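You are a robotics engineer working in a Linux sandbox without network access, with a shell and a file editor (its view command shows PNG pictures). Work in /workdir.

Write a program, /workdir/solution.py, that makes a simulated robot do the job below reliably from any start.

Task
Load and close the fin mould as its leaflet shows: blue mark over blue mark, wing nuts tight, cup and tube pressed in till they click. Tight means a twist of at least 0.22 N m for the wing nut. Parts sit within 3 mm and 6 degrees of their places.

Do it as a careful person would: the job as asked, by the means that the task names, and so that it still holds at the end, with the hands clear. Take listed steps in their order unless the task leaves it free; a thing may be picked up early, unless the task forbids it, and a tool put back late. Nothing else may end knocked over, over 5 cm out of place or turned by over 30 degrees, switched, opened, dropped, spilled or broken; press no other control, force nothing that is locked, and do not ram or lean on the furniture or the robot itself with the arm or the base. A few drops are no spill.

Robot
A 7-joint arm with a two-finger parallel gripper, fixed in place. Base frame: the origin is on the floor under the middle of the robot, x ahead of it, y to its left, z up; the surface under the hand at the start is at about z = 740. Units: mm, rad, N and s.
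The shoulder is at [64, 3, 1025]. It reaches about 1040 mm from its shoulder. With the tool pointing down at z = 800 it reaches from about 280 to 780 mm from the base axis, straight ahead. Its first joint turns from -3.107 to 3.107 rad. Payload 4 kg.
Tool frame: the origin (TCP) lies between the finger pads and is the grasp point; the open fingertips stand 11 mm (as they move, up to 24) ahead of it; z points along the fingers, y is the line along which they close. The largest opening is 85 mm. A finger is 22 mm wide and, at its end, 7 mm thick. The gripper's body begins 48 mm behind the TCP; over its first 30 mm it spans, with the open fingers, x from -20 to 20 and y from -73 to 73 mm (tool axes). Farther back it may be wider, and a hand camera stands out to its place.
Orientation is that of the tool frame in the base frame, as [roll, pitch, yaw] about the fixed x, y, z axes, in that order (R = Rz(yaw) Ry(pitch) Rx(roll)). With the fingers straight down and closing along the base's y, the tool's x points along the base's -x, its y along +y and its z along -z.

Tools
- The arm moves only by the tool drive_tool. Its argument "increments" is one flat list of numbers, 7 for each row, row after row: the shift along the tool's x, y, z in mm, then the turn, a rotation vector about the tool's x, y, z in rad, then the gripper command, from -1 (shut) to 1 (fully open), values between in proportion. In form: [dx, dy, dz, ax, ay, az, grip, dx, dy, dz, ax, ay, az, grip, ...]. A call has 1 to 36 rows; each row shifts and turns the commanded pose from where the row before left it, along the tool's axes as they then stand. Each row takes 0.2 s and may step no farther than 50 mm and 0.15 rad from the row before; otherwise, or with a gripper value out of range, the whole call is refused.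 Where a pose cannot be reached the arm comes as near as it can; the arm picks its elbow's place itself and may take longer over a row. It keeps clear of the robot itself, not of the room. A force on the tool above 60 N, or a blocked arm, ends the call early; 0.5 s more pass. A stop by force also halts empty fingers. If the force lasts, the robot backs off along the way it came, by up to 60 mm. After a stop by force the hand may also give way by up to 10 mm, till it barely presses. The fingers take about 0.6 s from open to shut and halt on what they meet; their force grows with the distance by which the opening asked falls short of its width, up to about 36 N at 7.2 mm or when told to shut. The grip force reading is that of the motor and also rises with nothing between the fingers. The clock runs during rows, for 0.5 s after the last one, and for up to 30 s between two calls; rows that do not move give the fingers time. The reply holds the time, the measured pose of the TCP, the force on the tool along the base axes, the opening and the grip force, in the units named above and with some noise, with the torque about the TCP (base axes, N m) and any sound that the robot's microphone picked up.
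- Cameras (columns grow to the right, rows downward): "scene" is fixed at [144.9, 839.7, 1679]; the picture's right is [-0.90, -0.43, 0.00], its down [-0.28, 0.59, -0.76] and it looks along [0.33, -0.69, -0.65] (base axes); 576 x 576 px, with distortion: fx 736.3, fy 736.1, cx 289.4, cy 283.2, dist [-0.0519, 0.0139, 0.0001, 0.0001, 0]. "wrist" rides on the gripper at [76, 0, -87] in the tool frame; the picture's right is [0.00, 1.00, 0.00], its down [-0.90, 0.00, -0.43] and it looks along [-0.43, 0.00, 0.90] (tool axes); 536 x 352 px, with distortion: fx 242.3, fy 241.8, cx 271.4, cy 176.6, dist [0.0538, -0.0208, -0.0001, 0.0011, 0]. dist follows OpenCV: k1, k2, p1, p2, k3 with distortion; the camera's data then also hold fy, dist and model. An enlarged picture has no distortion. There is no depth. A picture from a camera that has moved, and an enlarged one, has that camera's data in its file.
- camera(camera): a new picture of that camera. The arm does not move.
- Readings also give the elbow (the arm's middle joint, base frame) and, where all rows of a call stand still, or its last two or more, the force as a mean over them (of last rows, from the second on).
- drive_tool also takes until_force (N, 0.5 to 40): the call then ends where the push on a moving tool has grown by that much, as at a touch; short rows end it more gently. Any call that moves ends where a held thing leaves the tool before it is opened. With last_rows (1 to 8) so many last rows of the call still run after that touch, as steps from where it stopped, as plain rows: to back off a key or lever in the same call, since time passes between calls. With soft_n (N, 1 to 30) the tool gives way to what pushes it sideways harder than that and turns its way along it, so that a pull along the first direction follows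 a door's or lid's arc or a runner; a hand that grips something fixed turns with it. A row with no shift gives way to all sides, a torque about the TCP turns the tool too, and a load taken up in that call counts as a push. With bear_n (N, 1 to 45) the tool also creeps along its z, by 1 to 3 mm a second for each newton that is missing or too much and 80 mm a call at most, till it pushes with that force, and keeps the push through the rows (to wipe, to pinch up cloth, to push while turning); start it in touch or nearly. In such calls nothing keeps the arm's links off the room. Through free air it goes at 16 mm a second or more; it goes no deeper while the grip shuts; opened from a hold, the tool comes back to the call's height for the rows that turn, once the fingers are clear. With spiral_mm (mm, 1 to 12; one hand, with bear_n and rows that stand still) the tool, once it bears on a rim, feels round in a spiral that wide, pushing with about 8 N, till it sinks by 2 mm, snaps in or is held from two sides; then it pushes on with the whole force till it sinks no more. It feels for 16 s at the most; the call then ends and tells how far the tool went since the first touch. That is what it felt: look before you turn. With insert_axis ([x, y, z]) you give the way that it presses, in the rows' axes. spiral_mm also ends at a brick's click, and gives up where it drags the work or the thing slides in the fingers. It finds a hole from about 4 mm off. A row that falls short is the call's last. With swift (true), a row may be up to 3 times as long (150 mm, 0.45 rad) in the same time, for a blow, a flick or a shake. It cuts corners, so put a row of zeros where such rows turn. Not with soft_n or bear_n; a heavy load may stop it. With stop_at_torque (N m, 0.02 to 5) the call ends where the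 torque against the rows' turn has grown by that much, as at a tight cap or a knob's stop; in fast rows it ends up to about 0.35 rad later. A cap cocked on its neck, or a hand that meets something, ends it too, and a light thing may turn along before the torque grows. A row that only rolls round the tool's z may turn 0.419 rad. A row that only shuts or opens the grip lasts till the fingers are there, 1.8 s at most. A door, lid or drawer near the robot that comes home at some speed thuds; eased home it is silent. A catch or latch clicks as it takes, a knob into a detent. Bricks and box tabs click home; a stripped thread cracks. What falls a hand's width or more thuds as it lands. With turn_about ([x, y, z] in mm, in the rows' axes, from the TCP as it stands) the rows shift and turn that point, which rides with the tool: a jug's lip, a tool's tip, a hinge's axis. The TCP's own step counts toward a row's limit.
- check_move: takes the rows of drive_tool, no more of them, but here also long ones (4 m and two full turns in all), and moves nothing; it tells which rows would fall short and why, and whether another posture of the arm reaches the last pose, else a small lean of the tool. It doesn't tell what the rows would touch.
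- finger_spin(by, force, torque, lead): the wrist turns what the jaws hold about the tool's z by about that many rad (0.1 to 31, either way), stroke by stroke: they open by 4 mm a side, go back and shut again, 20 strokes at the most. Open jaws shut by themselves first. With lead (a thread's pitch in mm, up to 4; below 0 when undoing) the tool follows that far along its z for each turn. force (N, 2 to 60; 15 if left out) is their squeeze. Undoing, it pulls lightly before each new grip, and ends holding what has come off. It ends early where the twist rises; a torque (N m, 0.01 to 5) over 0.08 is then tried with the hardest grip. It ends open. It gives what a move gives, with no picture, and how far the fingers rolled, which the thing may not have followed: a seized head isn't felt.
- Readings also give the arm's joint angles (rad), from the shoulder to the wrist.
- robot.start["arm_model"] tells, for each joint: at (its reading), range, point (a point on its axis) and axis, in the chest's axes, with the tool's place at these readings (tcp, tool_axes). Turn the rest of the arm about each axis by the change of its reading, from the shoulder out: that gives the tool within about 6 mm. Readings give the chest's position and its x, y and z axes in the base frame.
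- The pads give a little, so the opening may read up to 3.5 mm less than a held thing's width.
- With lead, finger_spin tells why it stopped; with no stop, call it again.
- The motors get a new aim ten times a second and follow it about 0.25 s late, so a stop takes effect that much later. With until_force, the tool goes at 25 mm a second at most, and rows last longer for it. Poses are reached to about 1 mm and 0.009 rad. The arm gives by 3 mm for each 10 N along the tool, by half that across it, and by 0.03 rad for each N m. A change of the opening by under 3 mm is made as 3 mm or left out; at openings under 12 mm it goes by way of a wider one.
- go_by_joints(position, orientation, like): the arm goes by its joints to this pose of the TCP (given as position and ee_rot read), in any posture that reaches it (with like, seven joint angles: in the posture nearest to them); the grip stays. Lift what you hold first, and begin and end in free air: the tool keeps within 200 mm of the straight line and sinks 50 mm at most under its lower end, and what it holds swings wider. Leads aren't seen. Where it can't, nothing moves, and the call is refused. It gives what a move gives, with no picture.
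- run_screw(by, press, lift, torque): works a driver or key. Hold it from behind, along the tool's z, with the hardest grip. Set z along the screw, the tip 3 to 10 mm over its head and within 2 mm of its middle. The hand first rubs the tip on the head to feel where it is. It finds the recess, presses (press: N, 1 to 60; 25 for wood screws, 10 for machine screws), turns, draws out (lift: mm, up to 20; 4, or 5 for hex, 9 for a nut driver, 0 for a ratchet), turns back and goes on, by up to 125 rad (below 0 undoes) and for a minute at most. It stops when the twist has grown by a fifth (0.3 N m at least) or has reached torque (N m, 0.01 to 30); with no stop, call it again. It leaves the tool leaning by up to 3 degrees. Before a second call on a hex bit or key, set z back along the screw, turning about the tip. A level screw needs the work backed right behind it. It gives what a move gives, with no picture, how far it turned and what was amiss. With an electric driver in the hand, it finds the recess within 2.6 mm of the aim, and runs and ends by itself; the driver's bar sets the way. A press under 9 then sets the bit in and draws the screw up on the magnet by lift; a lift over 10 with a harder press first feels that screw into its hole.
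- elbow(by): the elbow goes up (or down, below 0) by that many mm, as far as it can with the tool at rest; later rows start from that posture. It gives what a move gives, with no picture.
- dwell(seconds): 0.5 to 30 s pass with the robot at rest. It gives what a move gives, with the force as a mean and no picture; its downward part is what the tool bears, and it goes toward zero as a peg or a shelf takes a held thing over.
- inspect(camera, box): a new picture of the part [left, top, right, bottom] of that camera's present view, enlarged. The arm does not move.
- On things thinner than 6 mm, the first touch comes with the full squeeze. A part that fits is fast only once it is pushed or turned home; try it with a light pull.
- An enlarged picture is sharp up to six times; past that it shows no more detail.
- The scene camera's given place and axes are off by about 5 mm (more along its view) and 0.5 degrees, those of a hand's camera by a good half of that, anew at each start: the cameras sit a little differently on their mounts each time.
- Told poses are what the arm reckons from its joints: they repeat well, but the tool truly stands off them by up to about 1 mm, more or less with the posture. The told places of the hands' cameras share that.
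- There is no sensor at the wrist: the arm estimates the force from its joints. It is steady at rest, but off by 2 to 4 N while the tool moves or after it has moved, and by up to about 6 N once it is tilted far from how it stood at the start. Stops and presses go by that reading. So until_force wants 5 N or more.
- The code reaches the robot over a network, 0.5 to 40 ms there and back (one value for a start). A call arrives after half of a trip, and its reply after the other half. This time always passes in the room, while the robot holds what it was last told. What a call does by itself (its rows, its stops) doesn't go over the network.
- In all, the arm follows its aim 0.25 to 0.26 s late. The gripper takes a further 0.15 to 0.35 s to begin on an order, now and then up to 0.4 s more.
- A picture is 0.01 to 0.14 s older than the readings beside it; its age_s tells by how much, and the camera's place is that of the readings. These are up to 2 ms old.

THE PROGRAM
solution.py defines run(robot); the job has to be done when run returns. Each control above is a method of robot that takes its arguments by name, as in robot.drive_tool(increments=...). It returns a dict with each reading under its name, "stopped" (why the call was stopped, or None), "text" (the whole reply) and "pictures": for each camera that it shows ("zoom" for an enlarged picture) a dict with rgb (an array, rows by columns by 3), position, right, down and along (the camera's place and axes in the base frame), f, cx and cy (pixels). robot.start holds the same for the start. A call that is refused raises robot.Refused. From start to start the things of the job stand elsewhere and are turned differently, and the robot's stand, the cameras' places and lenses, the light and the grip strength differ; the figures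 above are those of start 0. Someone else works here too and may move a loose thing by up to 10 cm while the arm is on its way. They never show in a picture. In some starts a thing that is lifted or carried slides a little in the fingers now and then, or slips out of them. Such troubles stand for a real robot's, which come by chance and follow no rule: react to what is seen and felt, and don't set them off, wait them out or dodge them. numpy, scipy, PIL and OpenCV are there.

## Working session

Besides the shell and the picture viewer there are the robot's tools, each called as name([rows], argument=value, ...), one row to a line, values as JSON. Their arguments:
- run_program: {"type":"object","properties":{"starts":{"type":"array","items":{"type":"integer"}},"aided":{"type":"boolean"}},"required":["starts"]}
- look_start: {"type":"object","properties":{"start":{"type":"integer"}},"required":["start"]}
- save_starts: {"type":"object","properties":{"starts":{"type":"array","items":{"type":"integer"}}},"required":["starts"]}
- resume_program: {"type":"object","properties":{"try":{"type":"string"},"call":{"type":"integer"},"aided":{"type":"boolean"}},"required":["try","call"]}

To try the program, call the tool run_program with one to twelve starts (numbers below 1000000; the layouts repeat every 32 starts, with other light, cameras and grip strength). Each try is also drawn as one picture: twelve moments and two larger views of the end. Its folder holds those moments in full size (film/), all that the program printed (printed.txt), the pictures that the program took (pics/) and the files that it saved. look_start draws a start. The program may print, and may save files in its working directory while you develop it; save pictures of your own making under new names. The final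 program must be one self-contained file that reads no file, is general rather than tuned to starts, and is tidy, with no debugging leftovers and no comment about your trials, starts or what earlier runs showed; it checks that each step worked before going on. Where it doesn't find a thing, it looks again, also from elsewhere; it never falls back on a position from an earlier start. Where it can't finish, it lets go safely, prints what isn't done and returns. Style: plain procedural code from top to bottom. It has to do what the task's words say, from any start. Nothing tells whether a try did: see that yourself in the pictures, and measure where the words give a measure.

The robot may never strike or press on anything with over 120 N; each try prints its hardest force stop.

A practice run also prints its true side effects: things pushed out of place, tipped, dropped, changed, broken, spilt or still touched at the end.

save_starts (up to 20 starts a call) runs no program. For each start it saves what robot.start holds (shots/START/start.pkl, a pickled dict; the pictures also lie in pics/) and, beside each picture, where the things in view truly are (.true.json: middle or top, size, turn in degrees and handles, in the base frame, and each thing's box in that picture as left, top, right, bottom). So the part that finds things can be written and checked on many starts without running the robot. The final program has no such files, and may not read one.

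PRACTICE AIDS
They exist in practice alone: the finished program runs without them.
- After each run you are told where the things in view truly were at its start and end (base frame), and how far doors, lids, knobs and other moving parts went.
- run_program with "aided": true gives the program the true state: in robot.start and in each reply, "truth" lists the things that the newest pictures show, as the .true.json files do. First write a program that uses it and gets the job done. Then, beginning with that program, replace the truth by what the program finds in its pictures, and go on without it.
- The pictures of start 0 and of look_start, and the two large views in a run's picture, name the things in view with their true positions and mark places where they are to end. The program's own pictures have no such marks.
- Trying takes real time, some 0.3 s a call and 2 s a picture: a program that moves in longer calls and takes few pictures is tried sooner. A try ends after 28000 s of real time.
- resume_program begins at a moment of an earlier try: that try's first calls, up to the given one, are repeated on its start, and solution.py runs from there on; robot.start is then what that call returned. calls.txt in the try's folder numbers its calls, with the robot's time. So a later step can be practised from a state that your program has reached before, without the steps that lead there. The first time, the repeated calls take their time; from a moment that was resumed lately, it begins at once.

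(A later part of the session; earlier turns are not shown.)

View /workdir/v/a.png

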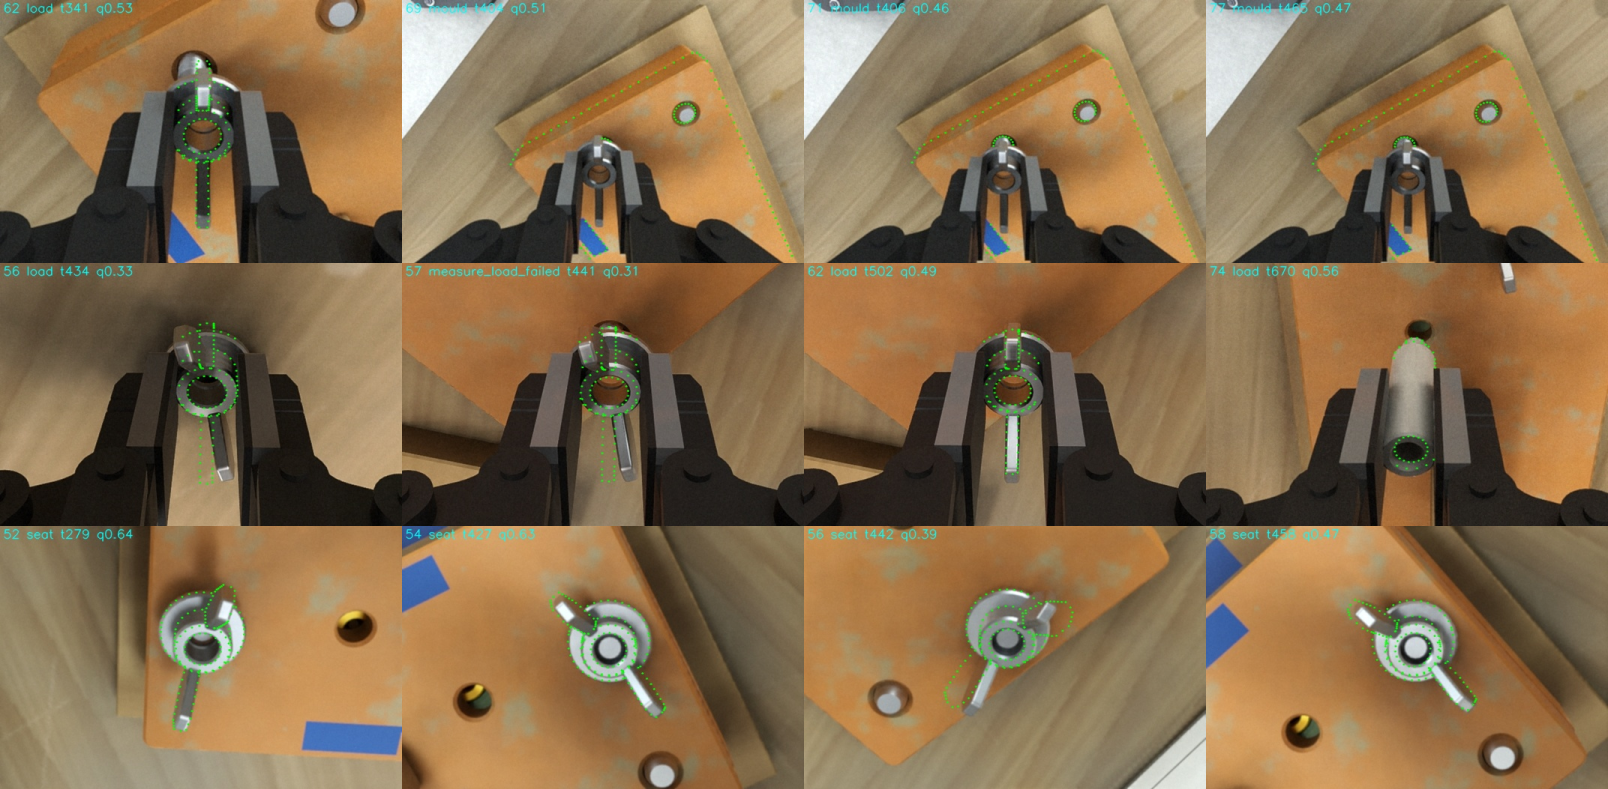

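```bash
cd /workdir && wc -l src/*.py && cat src/a_head.py src/b_shapes.py src/c_fit.py
```

```text
  112 src/a_head.py
   74 src/b_shapes.py
  180 src/c_fit.py
  195 src/d_world.py
  329 src/e_arm.py
  105 src/f_look.py
  361 src/g_job.py
 1356 total
"""Load and close the fin mould: dowels, bushes, core, top, wing nuts, cup, tube.

Lengths are in mm, angles in rad. A pose is a 4 x 4 matrix in the base frame.
A part's own frame has its origin under its foot and z upward as it sits in the mould.
"""
from itertools import product
from types import SimpleNamespace as Bag

import cv2
import numpy as np
from scipy.spatial import ConvexHull
from scipy.spatial.transform import Rotation

BENCH = 740.0
UP = np.array([0.0, 0.0, 1.0])

arm = Bag()      # the robot, its last reading, the grip command and what it holds
lens = Bag()     # the correction of the hand camera's mount and focal length
world = Bag()    # the mould, the parts that sit in it and the loose things


class Trouble(Exception):
    """A step did not work; it may be tried again."""


# ---------------------------------------------------------------- geometry

def pose(place=(0, 0, 0), turn=(0, 0, 0)):
    T = np.eye(4)
    T[:3, :3] = cv2.Rodrigues(np.array(turn, float))[0]
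    T[:3, 3] = place
    return T


def spin(angle):
    return pose(turn=(0, 0, angle))


def lean(angle):
    return pose(turn=(0, angle, 0))


def about(point, T):
    """The motion T, made about the given point."""
    return pose(point) @ T @ pose(-np.asarray(point, float))


def apply(T, points):
    """Points moved by one pose, or by each of a stack of poses."""
    points = np.asarray(points, float)
    moved = points @ np.swapaxes(T[..., :3, :3], -1, -2)
    return moved + (T[..., None, :3, 3] if points.ndim > 1 else T[..., :3, 3])


def inv(T):
    return np.linalg.inv(T)


def turn_of(T):
    return Rotation.from_matrix(T[:3, :3]).as_rotvec()


def bearing(v):
    return np.arctan2(v[..., 1], v[..., 0])


def wrap(angle):
    return (angle + np.pi) % (2 * np.pi) - np.pi


def norm(v):
    return np.linalg.norm(v, axis=-1)


def unit(v):
    return v / np.maximum(norm(v), 1e-9)[..., None]


def round_about(count):
    return np.arange(count) * 2 * np.pi / count


def circle(radius, z, x=0.0, y=0.0):
    a = round_about(32)
    return np.stack([x + radius * np.cos(a), y + radius * np.sin(a), np.full(32, float(z))], 1)


def lathe(*profile, x=0.0, y=0.0):
    return np.vstack([circle(radius, z, x, y) for radius, z in profile])


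def block(xs, ys, zs):
    return np.array(list(product(xs, ys, zs)), float)


def level(outline, z):
    return np.array([(x, y, z) for x, y in outline], float)


def rectangle(xs, ys, z):
    return level([(xs[i], ys[j]) for i, j in ((0, 0), (1, 0), (1, 1), (0, 1))], z)


def along(corners, spacing):
    """Evenly spaced points on a closed polygon, and its direction at each."""
    sides = np.roll(corners, -1, 0) - corners
    ends = np.cumsum(norm(sides))
    count = max(20, int(ends[-1] / spacing))
    s = (np.arange(count) + 0.5) * ends[-1] / count
    i = np.searchsorted(ends, s)
    way = unit(sides[i])
    return corners[i] + sides[i] - way * (ends[i] - s)[:, None], way


# ---------------------------------------------------------------- shapes

def shape(solids, marks=(), spacing=2.0):
    """A thing as convex solids and closed lines on their faces."""
    corners = np.vstack(solids)
    planes = [np.unique(ConvexHull(solid).equations.round(4), axis=0) for solid in solids]
    middle = (corners.min(0) + corners.max(0)) / 2
    return Bag(solids=solids, marks=[along(mark, spacing) for mark in marks], planes=planes,
               spacing=spacing, corners=corners, middle=middle, radius=norm(corners - middle).max())


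DOWEL_HOLES = [(-90, 36), (90, 36)]
STUDS = [(-94, -8), (94, -8)]
PINS = [(-47, 12), (-47, -14)]
CUP_HOLE = (-50, -8)
VENT = (52, 13)
FACE, FLOOR, LID = 34.0, 25.5, 52.0    # over the bench: the base's face, its cavity, the top's face
BLUE_MARK = (-60, -30), (-52, -41)
FIN = [(-18, 28.9), (108.5, 26.5), (114, 17.8), (104.2, 2.2), (78.8, -13.8), (37.5, -26), (-18, -29)]
WING = [(7, 2.5), (15.6, 7), (21.1, 14.8), (19.6, 21.2), (14.8, 21.5), (7, 11)]

SHAPES = {
    'base': shape(
        [block((-122, 122), (-73, 73), (0, 12)), block((-109.8, 109.8), (-54.8, 54.8), (12, FACE))]
        + [lathe((4, FACE), (4, 59), (3.03, 60), x=x, y=y) for x, y in STUDS]
        + [lathe((3, FACE), (3, 36), (1.56, 39.4), x=x, y=y) for x, y in PINS],
        [rectangle(*BLUE_MARK, FACE)] + [circle(5.2, FACE - 0.8, x, y) for x, y in DOWEL_HOLES]
        + [circle(3.03, 60, x, y) for x, y in STUDS] + [circle(1.56, 39.4, x, y) for x, y in PINS], spacing=5),
    'top': shape(
        [block((-109.8, 109.8), (-54.8, 54.8), (0, 18)), block((-23.5, 29.2), (-9, 9), (18, 48))],
        [rectangle(*BLUE_MARK, 18), circle(5.1, 17.6, *CUP_HOLE), circle(4.1, 17.6, *VENT)]
        + [circle(5.15, 16.9, x, y) for x, y in DOWEL_HOLES + STUDS], spacing=5),
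    'core': shape(
        [np.vstack([level(FIN, 0), level(FIN, 17)])],
        [circle(7.5, z, 0, y) for y in (-13, 13) for z in (0.9, 16.1)], spacing=4),
    'dowel': shape(
        [lathe((3.55, 0), (5, 4), (5, 32), (3.55, 36))], [circle(3.55, 0), circle(3.55, 36)], spacing=2.5),
    'bush': shape(
        [lathe((6.95, 0.4), (6.95, 16.6))], [circle(r, z) for r in (4.15, 6.5) for z in (0, 17)]),
    'nut': shape(
        [lathe((11.5, 0), (11.5, 2.6)), lathe((7.5, 2.6), (7.5, 10.8))]
        + [np.array([(side * x, y, z) for x, z in WING for y in (-1.5, 1.5)]) for side in (-1, 1)],
        [circle(4.8, 11), circle(7.1, 11), circle(4.8, 0)]),
    'cup': shape(
        [lathe((15.2, 8), (16, 8.8), (16, 39.7), (15.7, 40)), lathe((4.4, 0), (4.85, 0.5), (4.85, 8))],
        [circle(13.7, 40), circle(3, 0)]),
    'tube': shape(
        [lathe((6.5, 8), (6.5, 49.5), (6, 50)), lathe((3.4, 0), (3.85, 0.5), (3.85, 8))],
        [circle(3.95, 50)], spacing=2.5),
    'block': shape(
        [block((-98, 98), (-24, 24), (0, 18))], [circle(5.5, 17.5, x) for x in (-73, -28, 74)], spacing=5),
}


def tip(width):
    """How far the fingertips stand ahead of the TCP at this opening."""
    return np.sqrt(57.15 ** 2 - (width / 2 - 5.5) ** 2) - 32.5


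def hand_boxes(width):
    """The hand in the tool frame as boxes: fingers first, then its body, camera and wrist."""
    y, z = width / 2, tip(width)
    finger = [((-11, 11), (y, y + 7), (z - 38, z)),
              ((-8, 8), (y + 7, y + 14.5), (z - 38, z - 2)),
              ((-14, 14), (y + 7, y + 23), (z - 38, z - 22)),
              ((-19, 19), (min(y, 12), y + 32), (z - 65, z - 38))]
    other = [(xs, (-ys[1], -ys[0]), zs) for xs, ys, zs in finger]
    wide = max(y + 32, 64)
    return finger + other + [
        ((-20, 20), (-wide, wide), (-85, -48)), ((-38, 38), (-45, 45), (-140, -72)),
        ((-46, 46), (-46, 46), (-360, -140)), ((63, 101), (-14, 14), (-118, -81)),
        ((40, 90), (-48, 48), (-170, -135)), ((-66, -38), (-20, 20), (-150, -95))]


# ---------------------------------------------------------------- pictures and fitting

OPPONENT = np.array([[0.33, 0.33, 0.33], [0.9, -0.9, 0], [0.45, 0.45, -0.9]], np.float32)


def make_view(picture, tool, width, held=()):
    """A picture with its camera, and with the fingers and held thing that hide parts of it."""
    told = np.eye(4)
    told[:3] = np.stack([picture[key] for key in ('right', 'down', 'along', 'position')], 1)
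    rgb = picture['rgb'].astype(np.float32)
    colour = cv2.GaussianBlur(rgb @ OPPONENT.T, (0, 0), 1.0)
    light = cv2.blur(colour[..., 0], (61, 61)) + 20
    fingers = shape([block(*box) + block(*[(-1, 1)] * 3) for box in hand_boxes(width)[:9]])
    return Bag(rgb=rgb, colour=colour / light[..., None], told=told, f=picture['f'],
               centre=np.array([picture['cx'], picture['cy']]), size=np.array(rgb.shape[1::-1]),
               screens=[(fingers, tool), *held], fields={}, masks={})


def camera_of(view):
    return view.told @ lens.mount


def project(view, points):
    seen = apply(inv(camera_of(view)), points)
    return view.centre + view.f * lens.scale * seen[..., :2] / np.maximum(seen[..., 2:], 1)


def cast(view, pixels, z):
    """Where the rays through these pixels meet the level z."""
    C = camera_of(view)
    flat = (np.asarray(pixels, float) - view.centre) / (view.f * lens.scale)
    rays = flat @ C[:3, :2].T + C[:3, 2]
    return C[:3, 3] + rays * (z - C[2, 3]) / rays[..., 2:]


def within(view, pixels, border=3):
    return ((pixels > border) & (pixels < view.size - 1 - border)).all(-1)


def pixels_per_mm(view, point):
    return view.f / max(apply(inv(view.told), point)[2], 50)


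def sample(image, pixels):
    return cv2.remap(image, pixels.astype(np.float32), None, cv2.INTER_LINEAR, borderMode=cv2.BORDER_REPLICATE)


def hidden(eye, points, screens):
    """Which points lie behind or inside any solid of the screens."""
    gone = np.zeros(len(points), bool)
    for form, T in screens:
        back = inv(T)
        start, ends = apply(back, eye), apply(back, points)
        for planes in form.planes:
            a = planes[:, :3] @ start + planes[:, 3] + 0.15
            b = ends @ planes[:, :3].T + planes[:, 3] + 0.15
            crossing = a / np.where(a == b, 1e-9, a - b)
            enter = np.where(a > b, crossing, 0).max(1)
            leave = np.where(a < b, crossing, 2).min(1)
            gone |= (enter < leave) & (norm(ends - start) * (1 - enter) > 2.5)
    return gone


def edges(form, T, view, screens=()):
    """Points on the edges that a shape at T shows in the view, and the edges' normals there."""
    eye = camera_of(view)[:3, 3]
    lines = list(form.marks)
    for solid in form.solids:
        hull = cv2.convexHull(project(view, apply(T, solid)).astype(np.float32), returnPoints=False)
        lines.append(along(solid[hull.ravel()], form.spacing))
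    points = apply(T, np.vstack([line[0] for line in lines]))
    ways = np.vstack([line[1] for line in lines]) @ T[:3, :3].T
    pixels = project(view, points)
    normals = unit(project(view, points + 0.1 * ways) - pixels)[:, ::-1] * (1, -1)
    shown = within(view, pixels)
    shown[shown] = ~hidden(eye, points[shown], [(form, T), *view.screens, *screens])
    return points[shown], normals[shown]


def edge_field(view, blur):
    """Strength (0 to 1) and doubled direction of the colour edges, seen at this scale in pixels."""
    blur = max(1.0, round(2 * blur) / 2)
    if blur not in view.fields:
        smooth = cv2.GaussianBlur(view.colour, (0, 0), blur) if blur > 1 else view.colour
        down, right = np.gradient(smooth * blur, axis=(0, 1))
        xx, yy, xy = (right ** 2).sum(2), (down ** 2).sum(2), (right * down).sum(2)
        view.fields[blur] = np.dstack([xx - yy, 2 * xy]) / (xx + yy + 0.025 ** 2)[..., None]
    return view.fields[blur]


def agreement(form, T, views, shifts, blur, screens=()):
    """How well the pictures show the shape's edges (about 0 to 1), for each shift of T."""
    total, count = np.zeros(len(shifts)), 0
    for view in views:
        points, normals = edges(form, T, view, screens)
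        if len(points):
            field = edge_field(view, blur * pixels_per_mm(view, points[0]))
            doubled = np.stack([normals[:, 0] ** 2 - normals[:, 1] ** 2, 2 * normals.prod(1)], 1)
            total += np.einsum('spc,pc->s', sample(field, project(view, points + shifts[:, None])), doubled)
            count += len(points)
    return total / (count + 10)


def quality(form, T, views, screens=()):
    return agreement(form, T, views, np.zeros((1, 3)), 0.35, screens)[0]


def slide_search(form, guesses, views, reach, step, screens=(), plane=np.eye(3)[:2]):
    """Each guess, slid in the plane to where it agrees best with the pictures; the best come first."""
    line = np.arange(-reach, reach + step / 2, step)
    shifts = np.array(list(product(line, line))) @ plane
    found = []
    for T in guesses:
        scores = agreement(form, T, views, shifts, 0.6 * step, screens)
        found.append((scores.max(), pose(shifts[scores.argmax()]) @ T))
    return [T for _, T in sorted(found, key=lambda item: -item[0])]


def snap(view, points, normals, window):
    """Offset in pixels from each point to the nearest strong edge along its normal, and a weight."""
    reach = max(window * pixels_per_mm(view, points[0]), 2.0)
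    steps = np.linspace(-reach, reach, 2 * int(min(reach, 12) * 2) + 1)
    lines = project(view, points)[:, None] + steps[None, :, None] * normals[:, None]
    half = normals[:, None] * max(0.75, reach / 12)
    slope = norm(sample(view.colour, lines + half) - sample(view.colour, lines - half))
    peaks = (slope[:, 1:-1] >= slope[:, :-2]) & (slope[:, 1:-1] > slope[:, 2:])
    best = (peaks * np.sqrt(slope[:, 1:-1]) * np.exp(-(steps[1:-1] / reach) ** 2)).argmax(1)
    rows = np.arange(len(points))
    a, b, c = (slope[rows, best + k] for k in range(3))
    offset = steps[best + 1] + (steps[1] - steps[0]) * (a - c) / np.minimum(2 * (a - 2 * b + c), -1e-6)
    return offset, peaks[rows, best] * b ** 2 / (b ** 2 + 0.06 ** 2)


def refine(parts, T, views, leeway, windows=(2, 1.2, 0.7, 0.5), screens=(), axes=None, calibrate=False):
    """Fit the pose T of a group of (shape, pose in the group) to the pictures.

    leeway tells how far it may be off along and about the axes (the base frame's if none are given).
    With calibrate, the camera's mount and focal length are fitted too.
    """
    pivot = pose(apply(T @ parts[0][1], parts[0][0].middle))
    if axes is not None:
        pivot[:3, :3] = axes[:3, :3]
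    leeway = np.array([*leeway, *([4, 4, 4, 0.01, 0.01, 0.01, 0.01] if calibrate else [])]) + 1e-6
    mount, scale = lens.mount, lens.scale

    def motion(x):
        if calibrate:
            lens.mount, lens.scale = mount @ pose(x[6:9], x[9:12]), scale * (1 + x[12])
        return pivot @ pose(x[:3], x[3:6]) @ inv(pivot)

    x = np.zeros(len(leeway))
    for window in windows:
        M = motion(x)
        placed = [(form, M @ T @ seat) for form, seat in parts]
        pairs = []
        for view, (form, at) in product(views, placed):
            points, normals = edges(form, at, view, [*screens, *(p for p in placed if p[1] is not at)])
            if len(points):
                offset, weight = snap(view, points, normals, window)
                goal = project(view, points) + offset[:, None] * normals
                pairs.append((view, apply(inv(M), points), normals / pixels_per_mm(view, points[0]), goal, weight))
        if not pairs:
            break

        def misses(x):
            M = motion(x)
            return np.concatenate([((project(view, apply(M, points)) - goal) * normals).sum(1)
                                   for view, points, normals, goal, _ in pairs])

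        weight = np.concatenate([pair[4] for pair in pairs])
        miss = misses(x)
        slopes = np.stack([misses(x + nudge) - miss for nudge in np.diag(leeway * 1e-3)], 1) * 1e3
        step = np.zeros(len(x))
        for _ in range(5):
            trust = weight / (1 + ((miss + slopes @ step) / (0.4 * window)) ** 2) / 0.6 ** 2
            step = -np.linalg.solve(slopes.T * trust @ slopes + np.eye(len(x)), slopes.T @ (trust * miss) + x / leeway)
        x = x + step * leeway
    return motion(x) @ T
```

```bash
cd /workdir && cat src/d_world.py src/f_look.py
```

```text
# ---------------------------------------------------------------- what stands where

MAP_CORNER, MAP_SIZE = np.array([50, -750]), np.array([1100, 1500])


def mould_parts():
    """The base and the parts that sit in it, each as (shape, pose in the mould)."""
    return [(SHAPES['base'], np.eye(4))] + [(SHAPES[step.kind], step.seat) for step in world.done]


def scenery(skip=None):
    """Everything known but the one thing to skip, each as (shape, pose)."""
    mould = [] if world.mould is None else [(form, world.mould @ seat) for form, seat in mould_parts()]
    return mould + world.clutter + [(SHAPES[t.kind], t.T) for t in world.loose if t is not skip]


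def around(T, form, skip=None):
    """The known things that are near enough to hide a part of this one."""
    middle = apply(T, form.middle)
    return [(other, at) for other, at in scenery(skip)
            if norm(apply(at, other.middle) - middle) < other.radius + form.radius + 40]


def height_map(things):
    """The height of the highest thing over each square millimetre of the bench."""
    heights = np.full(MAP_SIZE, BENCH, np.float32)
    for form, T in things:
        for solid, planes in zip(form.solids, form.planes):
            corners = apply(T, solid)
            outline = cv2.convexHull((corners[:, :2] - MAP_CORNER).round().astype(np.int32))[:, 0]
            low = np.clip(outline.min(0), 0, MAP_SIZE - 1)
            inside = np.zeros(np.clip(outline.max(0) + 1, low + 1, MAP_SIZE) - low, np.uint8)
            cv2.fillConvexPoly(inside, np.ascontiguousarray((outline - low)[:, ::-1], np.int32), 1)
            cells = np.argwhere(inside) + low
            roofs = planes @ inv(T)
            roofs = roofs[roofs[:, 2] > 0.2]
            z = -((cells + MAP_CORNER) @ roofs[:, :2].T + roofs[:, 3]) / roofs[:, 2]
            z = np.clip(z.min(1), corners[:, 2].min(), corners[:, 2].max())
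            heights[tuple(cells.T)] = np.maximum(heights[tuple(cells.T)], z)
    return heights


def widened(heights, margin):
    return cv2.dilate(heights, cv2.getStructuringElement(cv2.MORPH_ELLIPSE, (2 * margin + 1,) * 2))


def height_at(heights, points):
    cells = np.clip((points[..., :2] - MAP_CORNER + 0.5).astype(int), 0, MAP_SIZE - 1)
    return heights[cells[..., 0], cells[..., 1]]


def headroom(heights, poses, points):
    """For each pose, how far the points that ride on it could sink before they meet something."""
    placed = apply(poses, points)
    return (placed[..., 2] - height_at(heights, placed)).min(-1)


# ---------------------------------------------------------------- finding things

def turns(count, tilt=np.eye(4), full=2 * np.pi):
    return [spin(full * i / count) @ tilt for i in range(count)]


def flips(*angles):
    return [spin(angle + half) for angle in angles for half in (0, np.pi)]


def looks(count, colour, areas, anchor, least, standing, lying=()):
    """count: how many the job has. colour, areas (square mm), anchor: the patch that gives one away, and
    where on it that lies. least: the quality that a true fit has. standing, lying: the ways that it rests.
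    """
    return Bag(count=count, colour=colour, areas=areas, anchor=anchor, least=least, standing=standing, lying=lying)


LOOKS = {
    'base': looks(1, 'blue', (150, 800), (-45, -46.5, FACE), 0.55, flips(-0.05, 0, 0.05)),
    'top': looks(1, 'blue', (150, 800), (-45, -46.5, 18), 0.58, flips(-0.05, 0, 0.05)),
    'core': looks(1, 'green', (3000, 9000), (37, 5, 17), 0.58, flips(-0.2, -0.15, -0.1, -0.05)),
    'cup': looks(1, 'red', (400, 2200), (0, 0, 22), 0.6, turns(1),
                 turns(24, lean(1.35)) + turns(24, lean(1.57)) + turns(24, lean(1.8))),
    'tube': looks(1, 'grey', (40, 1100), (0, 0, 38), 0.5, turns(1), turns(36, lean(np.pi / 2))),
    'nut': looks(2, 'grey', (90, 1000), (0, 0, 7), 0.42, turns(12, full=np.pi), turns(24, pose(turn=(2.06, 0, 0)))),
    'bush': looks(2, 'brass', (25, 420), (0, 0, 15), 0.52, turns(1), turns(12, lean(np.pi / 2), np.pi)),
    'dowel': looks(2, 'grey', (14, 420), (0, 0, 35), 0.44, turns(1), turns(18, lean(np.pi / 2), np.pi)),
}


def colour_mask(view, colour):
    if not view.masks:
        logs = np.log(cv2.GaussianBlur(view.rgb, (0, 0), 0.8) + 8)
        a, b = logs[..., 0] - logs[..., 1], logs[..., 1] - logs[..., 2]
        ground = cv2.medianBlur(np.clip(128 + 100 * (a + b), 0, 255).astype(np.uint8), 81) / 100 - 1.28
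        pale = (abs(a) < 0.1) & (abs(b) < 0.14)
        view.masks.update(blue=(a < -0.3) & (b < -0.33), green=(a < -0.07) & (b > 0.13),
                          red=(a > 0.62) & (b < a - 0.45), brass=(b > 0.42) & (b > a + 0.3),
                          pale=pale, grey=pale & (abs(a + b - ground) > 0.11))
    return cv2.morphologyEx(view.masks[colour].astype(np.uint8), cv2.MORPH_OPEN, np.ones((2, 2), np.uint8))


def patches(views, colour, smallest, largest):
    """Patches of a colour on the bench; those seen most steeply come first."""
    found = []
    for view in views:
        for contour in cv2.findContours(colour_mask(view, colour), cv2.RETR_EXTERNAL, cv2.CHAIN_APPROX_NONE)[0]:
            outline = cast(view, contour[:, 0], BENCH)
            moments = cv2.moments(cv2.convexHull(outline[:, :2].astype(np.float32)))
            if smallest < moments['m00'] < largest:
                place = np.array([moments['m10'] / moments['m00'], moments['m01'] / moments['m00'], BENCH])
                found.append(Bag(view=view, outline=outline, place=place, pixel=project(view, place),
                                 whole=within(view, contour[:, 0], 0).all(),
                                 way=np.arctan2(2 * moments['mu11'], moments['mu20'] - moments['mu02']) / 2))
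    return sorted(found, key=lambda patch: norm(patch.place - patch.view.told[:3, 3]))


def find_leaflet(views):
    """The leaflet, as a wedge that leans back from the first long sharp border of its white."""
    points = np.zeros((0, 3))
    for patch in patches(views, 'pale', 3000, np.inf):
        sharp = norm(sample(edge_field(patch.view, 1.5), project(patch.view, patch.outline)[None])[0]) > 0.6
        points = np.vstack([points, patch.outline[sharp]])
    points = points[(points[:, 0] > 550) & (abs(points[:, 1] - 50) < 400)]
    lines = []
    for angle in np.arange(-0.6, 0.6, 0.015):
        local = apply(spin(-angle), points)
        for offset in np.unique(local[:, 0] // 4) * 4:
            run = np.unique(local[abs(local[:, 0] - offset) < 4, 1] // 5) * 5
            if len(run) >= 16:
                run = max((run[(run >= first) & (run < first + 430)] for first in run), key=len)
                lines.append(Bag(length=len(run), angle=angle, offset=offset, ends=np.percentile(run, (2, 98))))
    if not lines:
        return []
    longest = max(lines, key=lambda line: line.length)
    foot = min((line for line in lines if line.angle == longest.angle and line.length > 0.6 * longest.length),
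               key=lambda line: line.offset)
    spare = max(15, 435 - np.ptp(foot.ends))
    wedge = [(x, y, z) for x, z in ((0, 0), (0, 8), (125, 270), (200, 0)) for y in foot.ends + (-spare, spare)]
    return [(shape([np.array(wedge)]), spin(foot.angle) @ pose((foot.offset, 0, BENCH)))]


def rested(form, turn, floor):
    """The shape, turned so, with its lowest point on that floor."""
    return pose((0, 0, floor - apply(turn, form.corners)[:, 2].min())) @ turn


def upright(T):
    return T[2, 2] > 0.999


def best_fit(kind, guesses, views, reach, step, screens=(), slack=0.0):
    """The best of the guesses, fitted to the pictures, and its quality."""
    form = SHAPES[kind]
    middle = apply(guesses[0], form.middle)
    views = [v for v in views if within(v, project(v, middle), -0.5 * form.radius * pixels_per_mm(v, middle))]
    corners = apply(guesses[0], form.corners)
    views.sort(key=lambda view: norm(middle - view.told[:3, 3]) - 500 * within(view, project(view, corners)).mean())
    pair = views[:1] + [view for view in views if norm(view.told[:3, 3] - views[0].told[:3, 3]) > 20][:1]
    fits = []
    for T in slide_search(form, guesses, pair, reach, step, screens)[:6 if kind == 'cup' else 3]:
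        leeway = (3, 3, slack, 0, 0, 0.1) if upright(T) else (3, 3, 2 + slack, 0.1, 0.1, 0.1)
        windows = (6, 4, 2, 1.2, 0.8) if form.radius > 50 else (2.5, 1.5, 1, 0.6)
        T = refine([(form, np.eye(4))], T, views, leeway, windows, screens)
        fits.append((quality(form, T, views, screens), T))
    return max(fits, key=lambda fit: fit[0])


def covered(patch, solids_only):
    """Whether a known thing explains the patch. Flat tops may be left out, since parts can lie on them."""
    things = scenery()
    if solids_only:
        things = [(Bag(planes=[planes for solid, planes in zip(form.solids, form.planes)
                               if np.ptp(solid, axis=0).max() < 60]), T) for form, T in things]
    return hidden(camera_of(patch.view)[:3, 3], patch.place[None], things + world.clutter)[0]


def search(kind, views, floor=BENCH, fallen=False, slack=0.0):
    """Poses in which such a thing seems to rest on that floor; the most likely come first."""
    sort, form = LOOKS[kind], SHAPES[kind]
    ways, anchor = (sort.lying, form.middle) if fallen else (sort.standing, sort.anchor)
    found, tried = [], []
    for patch in patches(views, sort.colour, *sort.areas) if ways else []:
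        guesses = []
        for way in ways:
            T = rested(form, spin(patch.way) @ way, floor)
            point = apply(T, anchor)
            spot = cast(patch.view, patch.pixel, point[2])
            guesses.append(pose(spot - point) @ T)
        fresh = all(norm(spot - other) > 5 for other in tried)
        if patch.whole and fresh and spot[0] > 260 and not covered(patch, floor > BENCH):
            tried.append(spot)
            found.append(best_fit(kind, guesses, views, 7.5, 1.5, around(guesses[0], form), slack))
    found = [(score - 0.2 * sum(norm(T[:3, 3] - spot) < 8 for spot in world.mirages), T)
             for score, T in found if score > sort.least]
    return [T for _, T in sorted(found, key=lambda fit: -fit[0])]


# ---------------------------------------------------------------- looking

def photo(box, with_load=True):
    picture = arm.robot.inspect(camera='wrist', box=[float(edge) for edge in box])['pictures']['zoom']
    held = [(SHAPES[arm.held.kind], arm.tool @ arm.held.T)] if arm.held and with_load else []
    return make_view(picture, arm.tool, arm.width, held)


def look(point, radius, with_load=True):
    """An enlarged picture of what lies within the radius of the point."""
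    seen = apply(inv(arm.tool @ lens.nominal @ lens.mount), point)
    depth = max(seen[2], 40)
    half = lens.size / 2 * np.clip(2 * radius * lens.f / depth / lens.size[1], 1 / 6, 1)
    middle = np.clip(lens.centre + lens.f * seen[:2] / depth, half, lens.size - half)
    return photo([*(middle - half), *(middle + half)], with_load)


def scan():
    """Overlapping pictures of the whole bench."""
    jaws(85)
    rows = np.linspace(-460, 460, 9)
    views = []
    for y in rows[::-1] if arm.tool[1, 3] > 0 else rows:
        travel(pose((550 - 30 * (abs(y) > 400), y, BENCH + 250)) @ spin(np.pi / 2) @ DOWN)
        for left in (0, 0.245, 0.49):
            views.append(photo(np.array([left, 0.05, left + 0.51, 0.56]) * np.tile(lens.size, 2)))
    return views


def fit_mould(views, leeway=(3, 3, 0, 0, 0, 0.03), windows=(3, 2, 1.2, 0.7, 0.5), screens=(), calibrate=False):
    """Fit the mould's pose anew; tell whether the pictures bear it out."""
    parts = mould_parts()
    plates = [(form, seat) for form, seat in parts if form.radius > 100]
    screens = [*screens] + [(form, world.mould @ seat) for form, seat in parts if form.radius <= 100]
    T = refine(plates, world.mould, views, leeway, windows, screens, calibrate=calibrate)
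    form, seat = plates[-1]
    good = quality(form, T @ seat, views, screens) > 0.5
    if good:
        world.mould = T
    return good


def find_mould(views):
    if world.mould is not None and fit_mould(views):
        return
    world.mould = None
    kind, seat = ('top', FACE) if any(step.kind == 'top' for step in world.done) else ('base', 0)
    found = search(kind, views, BENCH + seat, slack=5)
    if not found:
        raise Trouble('the mould is not to be seen')
    world.mould = raised(found[0], BENCH - found[0][2, 3])


def calibrate(views):
    """Fit the camera's mount to pictures of the mould from several sides and heights."""
    middle = world.mould[:3, 3]
    heading = bearing(middle - arm.shoulder)
    views = list(views)
    for angle, end in ((2.2, -1), (0.8, 1), (-0.8, -1), (-2.2, 1)):
        point = apply(world.mould, (70 * end, 0, FACE))
        travel(raised(pose(point), 70) @ spin(heading + angle) @ DOWN)
        views += [look(point, 50), look(middle, 110)]
    fit_mould(views, (5, 5, 0, 0, 0, 0.05), (8, 6, 4, 3, 2), calibrate=True)
    if not fit_mould(views, windows=(1.5, 1, 0.7), calibrate=True):
        raise Trouble('the camera does not agree with the mould')
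    world.calibrated = True


def collect(kind, views, floor, fallen):
    """Note the things of this kind that the pictures show, up to the number that is still missing."""
    missing = LOOKS[kind].count - sum(thing.kind == kind for thing in world.loose + world.done)
    for T in search(kind, views, floor, fallen) if missing else []:
        middle = apply(T, SHAPES[kind].middle)
        if missing and all(norm(apply(thing.T, SHAPES[thing.kind].middle) - middle) > 10 for thing in world.loose):
            world.loose.append(Bag(kind=kind, T=T))
            missing -= 1


def find_block(views, before):
    tubes = [thing.T for thing in world.loose if thing.kind == 'tube' and upright(thing.T)]
    guesses = [raised(T, -10) @ turn @ pose((-18, 0, 0)) for T in tubes for turn in turns(90)] or before
    if guesses:
        score, T = best_fit('block', guesses, views, 3, 3)
        if score > 0.35:
            world.loose.append(Bag(kind='block', T=T))


def survey():
    """Look over the whole bench and note afresh where everything is."""
    views = scan()
    blocks = [thing.T for thing in world.loose if thing.kind == 'block']
    world.loose, world.clutter = [], find_leaflet(views)
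    find_mould(views)
    if not world.calibrated:
        collect('top', views, BENCH, False)
        calibrate(views)
        world.loose = []
    kinds = list(LOOKS)[1:]
    for kind in kinds:
        collect(kind, views, BENCH + 10 * (kind == 'tube'), kind == 'cup')
    find_block(views, blocks)
    for floor, kind, fallen in product((0, FACE, LID, FLOOR, 12, 18), kinds, (True, False)):
        collect(kind, views, BENCH + floor, fallen)
```

```bash
cd /workdir && cat src/e_arm.py
```

```text
# ---------------------------------------------------------------- moving the arm

DOWN = pose(turn=(np.pi, 0, 0))
STILL = [0.0] * 6


def note(reply):
    arm.reply, arm.width = reply, reply['grip_width']
    arm.tool = pose(reply['position'])
    arm.tool[:3, :3] = Rotation.from_euler('xyz', reply['ee_rot']).as_matrix()
    heard = ''.join(line for line in reply['text'].splitlines() if line.startswith('heard'))
    arm.clicked |= 'snap' in heard or 'click' in heard


def drive(rows, **guards):
    """Run the rows; tell whether one of the guards stopped them."""
    for first in range(0, len(rows), 36):
        increments = [float(value) for row in rows[first:first + 36] for value in (*row, arm.grip)]
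        note(arm.robot.drive_tool(increments=increments, **guards))
        stop = arm.reply['stopped']
        if arm.held and ('left the tool' in (stop or '') or arm.width < arm.held.width - 4):
            kind, arm.held = arm.held.kind, None
            raise Trouble(f'the {kind} slipped out of the fingers')
        if stop and not guards:
            raise Trouble(stop)
        if stop:
            return True
    return False


def set_opening(width):
    arm.grip = float(np.clip(width / 42.5 - 1, -1, 1))


def jaws(width):
    set_opening(width)
    drive([STILL])


def raised(T, by):
    return pose(UP * by) @ T


def rows_through(poses, step, turn_step=0.14):
    rows = []
    for A, B in zip(poses, poses[1:]):
        change = inv(A) @ B
        shift, turn = change[:3, 3], turn_of(change)
        count = int(max(norm(shift) / step, norm(turn) / turn_step)) + 1
        rows += [[*apply(pose(turn=-turn * i / count), shift / count), *turn / count] for i in range(count)]
    return rows


def glide(goal, step=12, **guards):
    return drive(rows_through([arm.tool, goal], step) + [STILL] * (not guards), **guards)


def off_by(goal):
    """How far the tool is from the goal, in mm at the fingers."""
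    change = inv(arm.tool) @ goal
    return norm(change[:3, 3]) + 60 * norm(turn_of(change))


def settle(goal, tolerance=0.6):
    for _ in range(4):
        if off_by(goal) < tolerance:
            break
        glide(goal)


def lower(distance, force, step=3):
    """Go straight down till something pushes back; tell whether it did."""
    return glide(raised(arm.tool, -distance), step, until_force=force)


def posture(poses):
    """With the elbow up: the wrist's distance from the shoulder, its bend and its roll."""
    forward = poses[..., :3, 2]
    line = poses[..., :3, 3] - arm.hand * forward - arm.shoulder
    stretch, way = norm(line), unit(line)
    cosine = np.clip((arm.fore ** 2 + stretch ** 2 - arm.upper ** 2) / (2 * arm.fore * stretch), -1, 1)[..., None]
    forearm = cosine * way - np.sqrt(1 - cosine ** 2) * np.cross(way, unit(np.cross(UP, way)))
    hinge = np.cross(forearm, forward)
    roll = np.arctan2((hinge * poses[..., :3, 0]).sum(-1), -(hinge * poses[..., :3, 1]).sum(-1))
    return stretch, np.arctan2(norm(hinge), (forearm * forward).sum(-1)), roll


def swing(a, b):
    """The least turn that takes direction a to direction b."""
    axis = np.cross(a, b)
    return unit(axis) * np.arctan2(norm(axis), a @ b)


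def sweep(A, B, step):
    """Poses from A to B: the wrist goes straight and rolls the way that keeps it off its stops."""
    tilt = swing(A[:3, 2], B[:3, 2])
    twist = bearing((inv(pose(turn=tilt) @ A) @ B)[:3, 0])
    start, end = (apply(T, (0, 0, -arm.hand)) for T in (A, B))
    options = []
    for twist in (twist, twist - np.copysign(2 * np.pi, twist)):
        count = int(max(norm(end - start) / step, abs(twist) / 0.13, norm(tilt) / 0.08)) + 2
        poses = []
        for share in np.linspace(0, 1, count):
            T = pose(turn=tilt * share) @ A @ spin(twist * share)
            T[:3, 3] = start + (end - start) * share + arm.hand * T[:3, 2]
            poses.append(T)
        _, bend, roll = posture(np.array(poses))
        roll = np.unwrap(roll)
        roll += 2 * np.pi * np.round((arm.reply['joint angles'][6] - roll[0]) / (2 * np.pi))
        options.append((abs(roll[-1]), bend.min(), np.array(poses)))
    return min(options, key=lambda option: option[0])[1:]


def hand_points(width):
    points = []
    for i, box in enumerate(hand_boxes(width)):
        spacing = 6 if i < 8 and i % 4 < 2 else 12 if i < 9 else 24
        grid = block(*(np.linspace(*ends, int(np.ceil(np.ptp(ends) / spacing)) + 1) for ends in box))
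        points.append(grid[np.any([np.isin(grid[:, k], box[k]) for k in range(3)], 0)])
    return np.vstack(points)


def load_points():
    if not arm.held:
        return np.zeros((0, 3))
    form = SHAPES[arm.held.kind]
    foot = form.solids[0].min(0), form.solids[0].max(0)
    sole = block(*(np.arange(foot[0][k], foot[1][k], 12) for k in (0, 1)), [foot[0][2]])
    return apply(arm.held.T, np.vstack([form.corners, sole[:len(sole) * (form.radius > 50)]]))


def route(goal):
    """Rows to the goal that pass just over everything on the way."""
    step = 22 if arm.held else 40
    bend, poses = sweep(arm.tool, goal, step)
    if bend < 0.3:
        middle = poses[len(poses) // 2]
        middle = about(middle[:3, 3], pose(turn=swing(middle[:3, 2], -UP))) @ middle
        poses = np.concatenate([sweep(arm.tool, middle, step)[1], sweep(middle, goal, step)[1][1:]])
    heights = np.maximum(widened(height_map(scenery()), 12) + 9, BENCH + 24)
    points = np.vstack([hand_points(arm.width), hand_points(42.5 * (arm.grip + 1)), load_points()])
    need = np.maximum(0, -headroom(heights, poses, points))
    index = np.arange(len(poses))
    lifts = (need - 0.7 * step * np.maximum(0, abs(index[:, None] - index) - 1)).max(1)
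    poses = [raised(T, lift) for T, lift in zip(poses, lifts)]
    rise = rows_through([arm.tool, poses[0]], 12) + [STILL] if lifts[0] > 0.5 else []
    sink = [STILL] + rows_through([poses[-1], goal], 10) if lifts[-1] > 0.5 else []
    return rise + rows_through(poses, 1.2 * step) + sink + [STILL]


def travel(goal):
    drive(route(goal))
    if off_by(goal) > 8:
        note(arm.robot.elbow(by=300))
        drive(route(goal))
    if off_by(goal) > 8:
        raise Trouble('the arm fell short of a pose')


def unwind():
    """Go to a plain posture, elbow up, high over the middle of the bench."""
    glide(raised(arm.tool, max(0, BENCH + 200 - arm.tool[2, 3])), 30)
    note(arm.robot.go_by_joints(position=[520, 0, BENCH + 260], orientation=[np.pi, 0, np.pi / 2],
                                like=[0, 0.4, 0, 1.5, 0, 1.2, 1.5]))


# ---------------------------------------------------------------- planning grips and views

def strain(poses, roll=None):
    """How awkward the poses are for the arm; endless where it cannot take them and rise from them."""
    stretch, bend, rolls = posture(poses)
    farthest = np.maximum(stretch, posture(raised(poses, 55))[0])
    limit = arm.upper + arm.fore - 7
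    tilt = np.arccos(np.clip(-poses[..., 2, 2], -1, 1))
    cost = (tilt / 0.8) ** 2 + np.maximum(0, farthest - limit + 25) / 40 + np.maximum(0, 0.6 - bend)
    if roll is None:
        cost += 0.4 * (rolls / 2.7) ** 6 + 0.04 * abs(rolls - arm.reply['joint angles'][6])
    else:
        cost += 0.5 * abs(rolls - roll)
    able = (farthest < limit) & (stretch > 255) & (bend > 0.35) & (bend < 1.95) & (abs(rolls) < 2.7) & (tilt < 1.2)
    return np.where(able, cost, np.inf)


def danger_maps(things):
    """Height maps with growing margins, each with the price of coming into it."""
    heights = height_map(things)
    return [(widened(heights, margin), price) for margin, price in ((2, np.inf), (5, 0.8), (10, 0.3))]


def pose_costs(poses, widths, maps, roll=None):
    """Strain, plus a price for coming near things with the hand at these openings."""
    cost = strain(poses, roll)
    points = np.vstack([hand_points(width) for width in widths])
    for some, (heights, price) in [(points[::15], maps[0])] + [(points, entry) for entry in maps]:
        left = np.isfinite(cost)
        if left.any():
            cost[left] += np.where(headroom(heights, poses[left], some) < 0.9, price, 0)
    return cost


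def grip_choices(point, width, ways, pads, price=0.0):
    """Tool poses in a part's frame that put the point at each (across, depth) of the pads, at every tilt."""
    choices = [(pose(point) @ way @ DOWN @ lean(tilt) @ pose((-across, 0, depth - tip(width))),
                price + 0.08 * abs(across) + 1.2 / depth)
               for way, tilt, (across, depth) in product(ways, np.radians(np.arange(-105, 106, 7.5)), pads)]
    return Bag(width=width, poses=np.array([T for T, _ in choices]), prices=np.array([p for _, p in choices]))


def end_to_end(length, depth):
    """Grips on the two ends of a lying round part."""
    ways = [pose(turn=(side * np.pi / 2, 0, 0)) for side in (-1, 1)]
    grips = grip_choices((0, 0, length / 2), length, ways, [(0, depth)], 2.0)
    return Bag(width=length, poses=grips.poses[14::29], prices=grips.prices[14::29])


SHALLOW = [(0, 4), (-5, 4), (5, 4), (-8, 3), (8, 3)]
DEEP = [(0, 12), (0, 7), (-5, 7), (5, 7)]
GRIPS = {
    'dowel': [grip_choices((0, 0, 29), 10, turns(1), DEEP + SHALLOW), end_to_end(36, 3)],
    'bush': [grip_choices((0, 0, z), 14, turns(1), SHALLOW, price) for z, price in ((13.5, 0), (9, 0.3))]
    + [end_to_end(17, 5)],
    'core': [grip_choices((x, 0, 13.5), 56, turns(2), SHALLOW, price) for x, price in ((28, 0), (12, 0.5))],
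    'top': [grip_choices((2, 0, 36), 18, turns(2), DEEP)],
    'nut': [grip_choices((0, 0, 8.5), 15, turns(2), SHALLOW),
            grip_choices((0, 0, 15), 42, flips(np.pi / 2), DEEP + SHALLOW, 1.0)],
    'cup': [grip_choices((0, 0, 26), 31.6, turns(1), DEEP + SHALLOW[:1]), end_to_end(40, 11)],
    'tube': [grip_choices((0, 0, z), 13, turns(1), DEEP + SHALLOW, price) for z, price in ((40, 0), (45, 0.2))]
    + [end_to_end(50, 4)],
}
ROUND = ('dowel', 'bush', 'cup', 'tube')


def grip_tables(thing, starts, goals, straight):
    """For each sort of grip and opening, the costs of its grips at each start and at each goal."""
    for grips in GRIPS[thing.kind][:1 if straight else None]:
        able = np.isfinite(strain(starts[:, None] @ grips.poses)).any(0)
        able &= (grips.poses[:, 2, 2] < -0.9999) | (not straight)
        tools = goals[:, None] @ grips.poses[able]
        places = pose_costs(tools, (grips.width, grips.width + 8), thing.there, 2.0 if straight else None)
        places += grips.prices[able] + np.maximum(0, -0.6 * tools[..., 2, 0])
        useful = np.isfinite(places).any(0)
        poses = grips.poses[able][useful]
        for gap, price in ((14, 0), (7, 0.6), (3, 1.5)) if useful.any() else ():
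            picks = pose_costs(starts[:, None] @ poses, (grips.width, grips.width + gap), thing.here) + price
            yield Bag(poses=poses, width=grips.width, opening=grips.width + gap, picks=picks, places=places[:, useful])


def alike(kind, T, count):
    """The pose, and those that look the same since the part is round or has two like ends."""
    poses = T @ np.array(turns(count if kind in ROUND else 1))
    if kind in ('dowel', 'bush') and not upright(T):
        poses = np.concatenate([poses, poses @ about(SHAPES[kind].middle, DOWN)])
    return poses


def plan(thing, goals, straight=False, onward=0.0):
    """The cheapest way to take the thing and bring it to one of the goals, each with its onward cost.

    straight asks for the fingers along the part's axis, with the wrist wound back for screwing.
    """
    starts = alike(thing.kind, thing.T, 24 if upright(thing.T) else 48)
    best = Bag(cost=np.inf)
    for table in grip_tables(thing, starts, goals, straight):
        places = table.places + np.reshape(onward, (-1, 1))
        total = table.picks.min(0) + places.min(0)
        k = total.argmin()
        if total[k] < best.cost:
            best = Bag(cost=total[k], grip=table.poses[k], width=table.width, opening=table.opening,
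                       start=starts[table.picks[:, k].argmin()], goal=goals[places[:, k].argmin()])
    return best


def handy_places(thing, ways):
    """The thing, turned in these ways, on a few spots of free bench at an easy reach."""
    form = SHAPES[thing.kind]
    room = cv2.distanceTransform((height_map(scenery(thing)) <= BENCH).astype(np.uint8), cv2.DIST_L2, 5)
    spots = block(np.arange(430, 660, 15), np.arange(-260, 400, 15), [BENCH])
    worth = np.minimum(height_at(room, spots), form.radius + 70) - 0.03 * norm(spots - thing.T[:3, 3])
    poses = []
    for _ in range(4):
        spot = spots[worth.argmax()]
        if not poses or height_at(room, spot) > form.radius + 15:
            rests = [rested(form, way, BENCH) for way in ways]
            poses += [pose((spot - apply(T, form.middle)) * (1, 1, 0)) @ T for T in rests]
        worth[norm(spots - spot) < 70] = -np.inf
    return np.array(poses)


def plan_via(thing, places, goals, straight=False):
    """The cheapest way to put the thing at one of the places, from where it is to go on to a goal."""
    starts = np.concatenate([alike(thing.kind, T, 2) for T in places])
    onward = np.full(len(places), 99.0)
    for table in grip_tables(thing, starts, goals, straight):
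        onward = np.minimum(onward, (table.picks + table.places.min(0)).reshape(len(places), -1).min(1))
    good = onward < onward.min() + 0.6
    stops = np.concatenate([alike(thing.kind, T, 1 if upright(T) else 24) for T in places[good]])
    return plan(thing, stops, onward=np.repeat(onward[good] + 0.5, len(stops) // good.sum()))


def plan_move(thing, goals, straight, content):
    """A way to a goal; where that costs more than one is content with, maybe one to a handier place first."""
    form = SHAPES[thing.kind]
    thing.here = thing.there = danger_maps(scenery(thing))
    if thing.kind in ('top', 'nut'):
        thing.here = danger_maps(scenery(thing) + [(Bag(solids=form.solids[:1], planes=form.planes[:1]), thing.T)])
    ways = [plan(thing, goals, straight)]
    standing = handy_places(thing, turns(24))
    if ways[0].cost > content:
        ways.append(plan_via(thing, standing, goals, straight))
    if min(way.cost for way in ways) > content + 1 and not upright(thing.T):
        ways.append(plan_via(thing, handy_places(thing, turns(12, thing.T)), standing[::2]))
    way = min(ways, key=lambda way: way.cost)
    if way.cost > 50:
        raise Trouble(f'no way to bring the {thing.kind} to the mould')
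    way.direct = way is ways[0]
    return way


def vantage(point, sight):
    """An easy tool pose from which the camera has the point at these coordinates of its own."""
    seen = apply(lens.nominal, sight)
    poses = np.array([pose(point) @ spin(angle) @ DOWN @ lean(tilt) @ pose(-seen)
                      for angle, tilt in product(round_about(24), (0, -0.25, 0.25, -0.5, 0.5))])
    costs = pose_costs(raised(poses, -15), [arm.width], danger_maps(scenery()))
    if not np.isfinite(costs.min()):
        raise Trouble('no place to look from')
    return poses[costs.argmin()]
```

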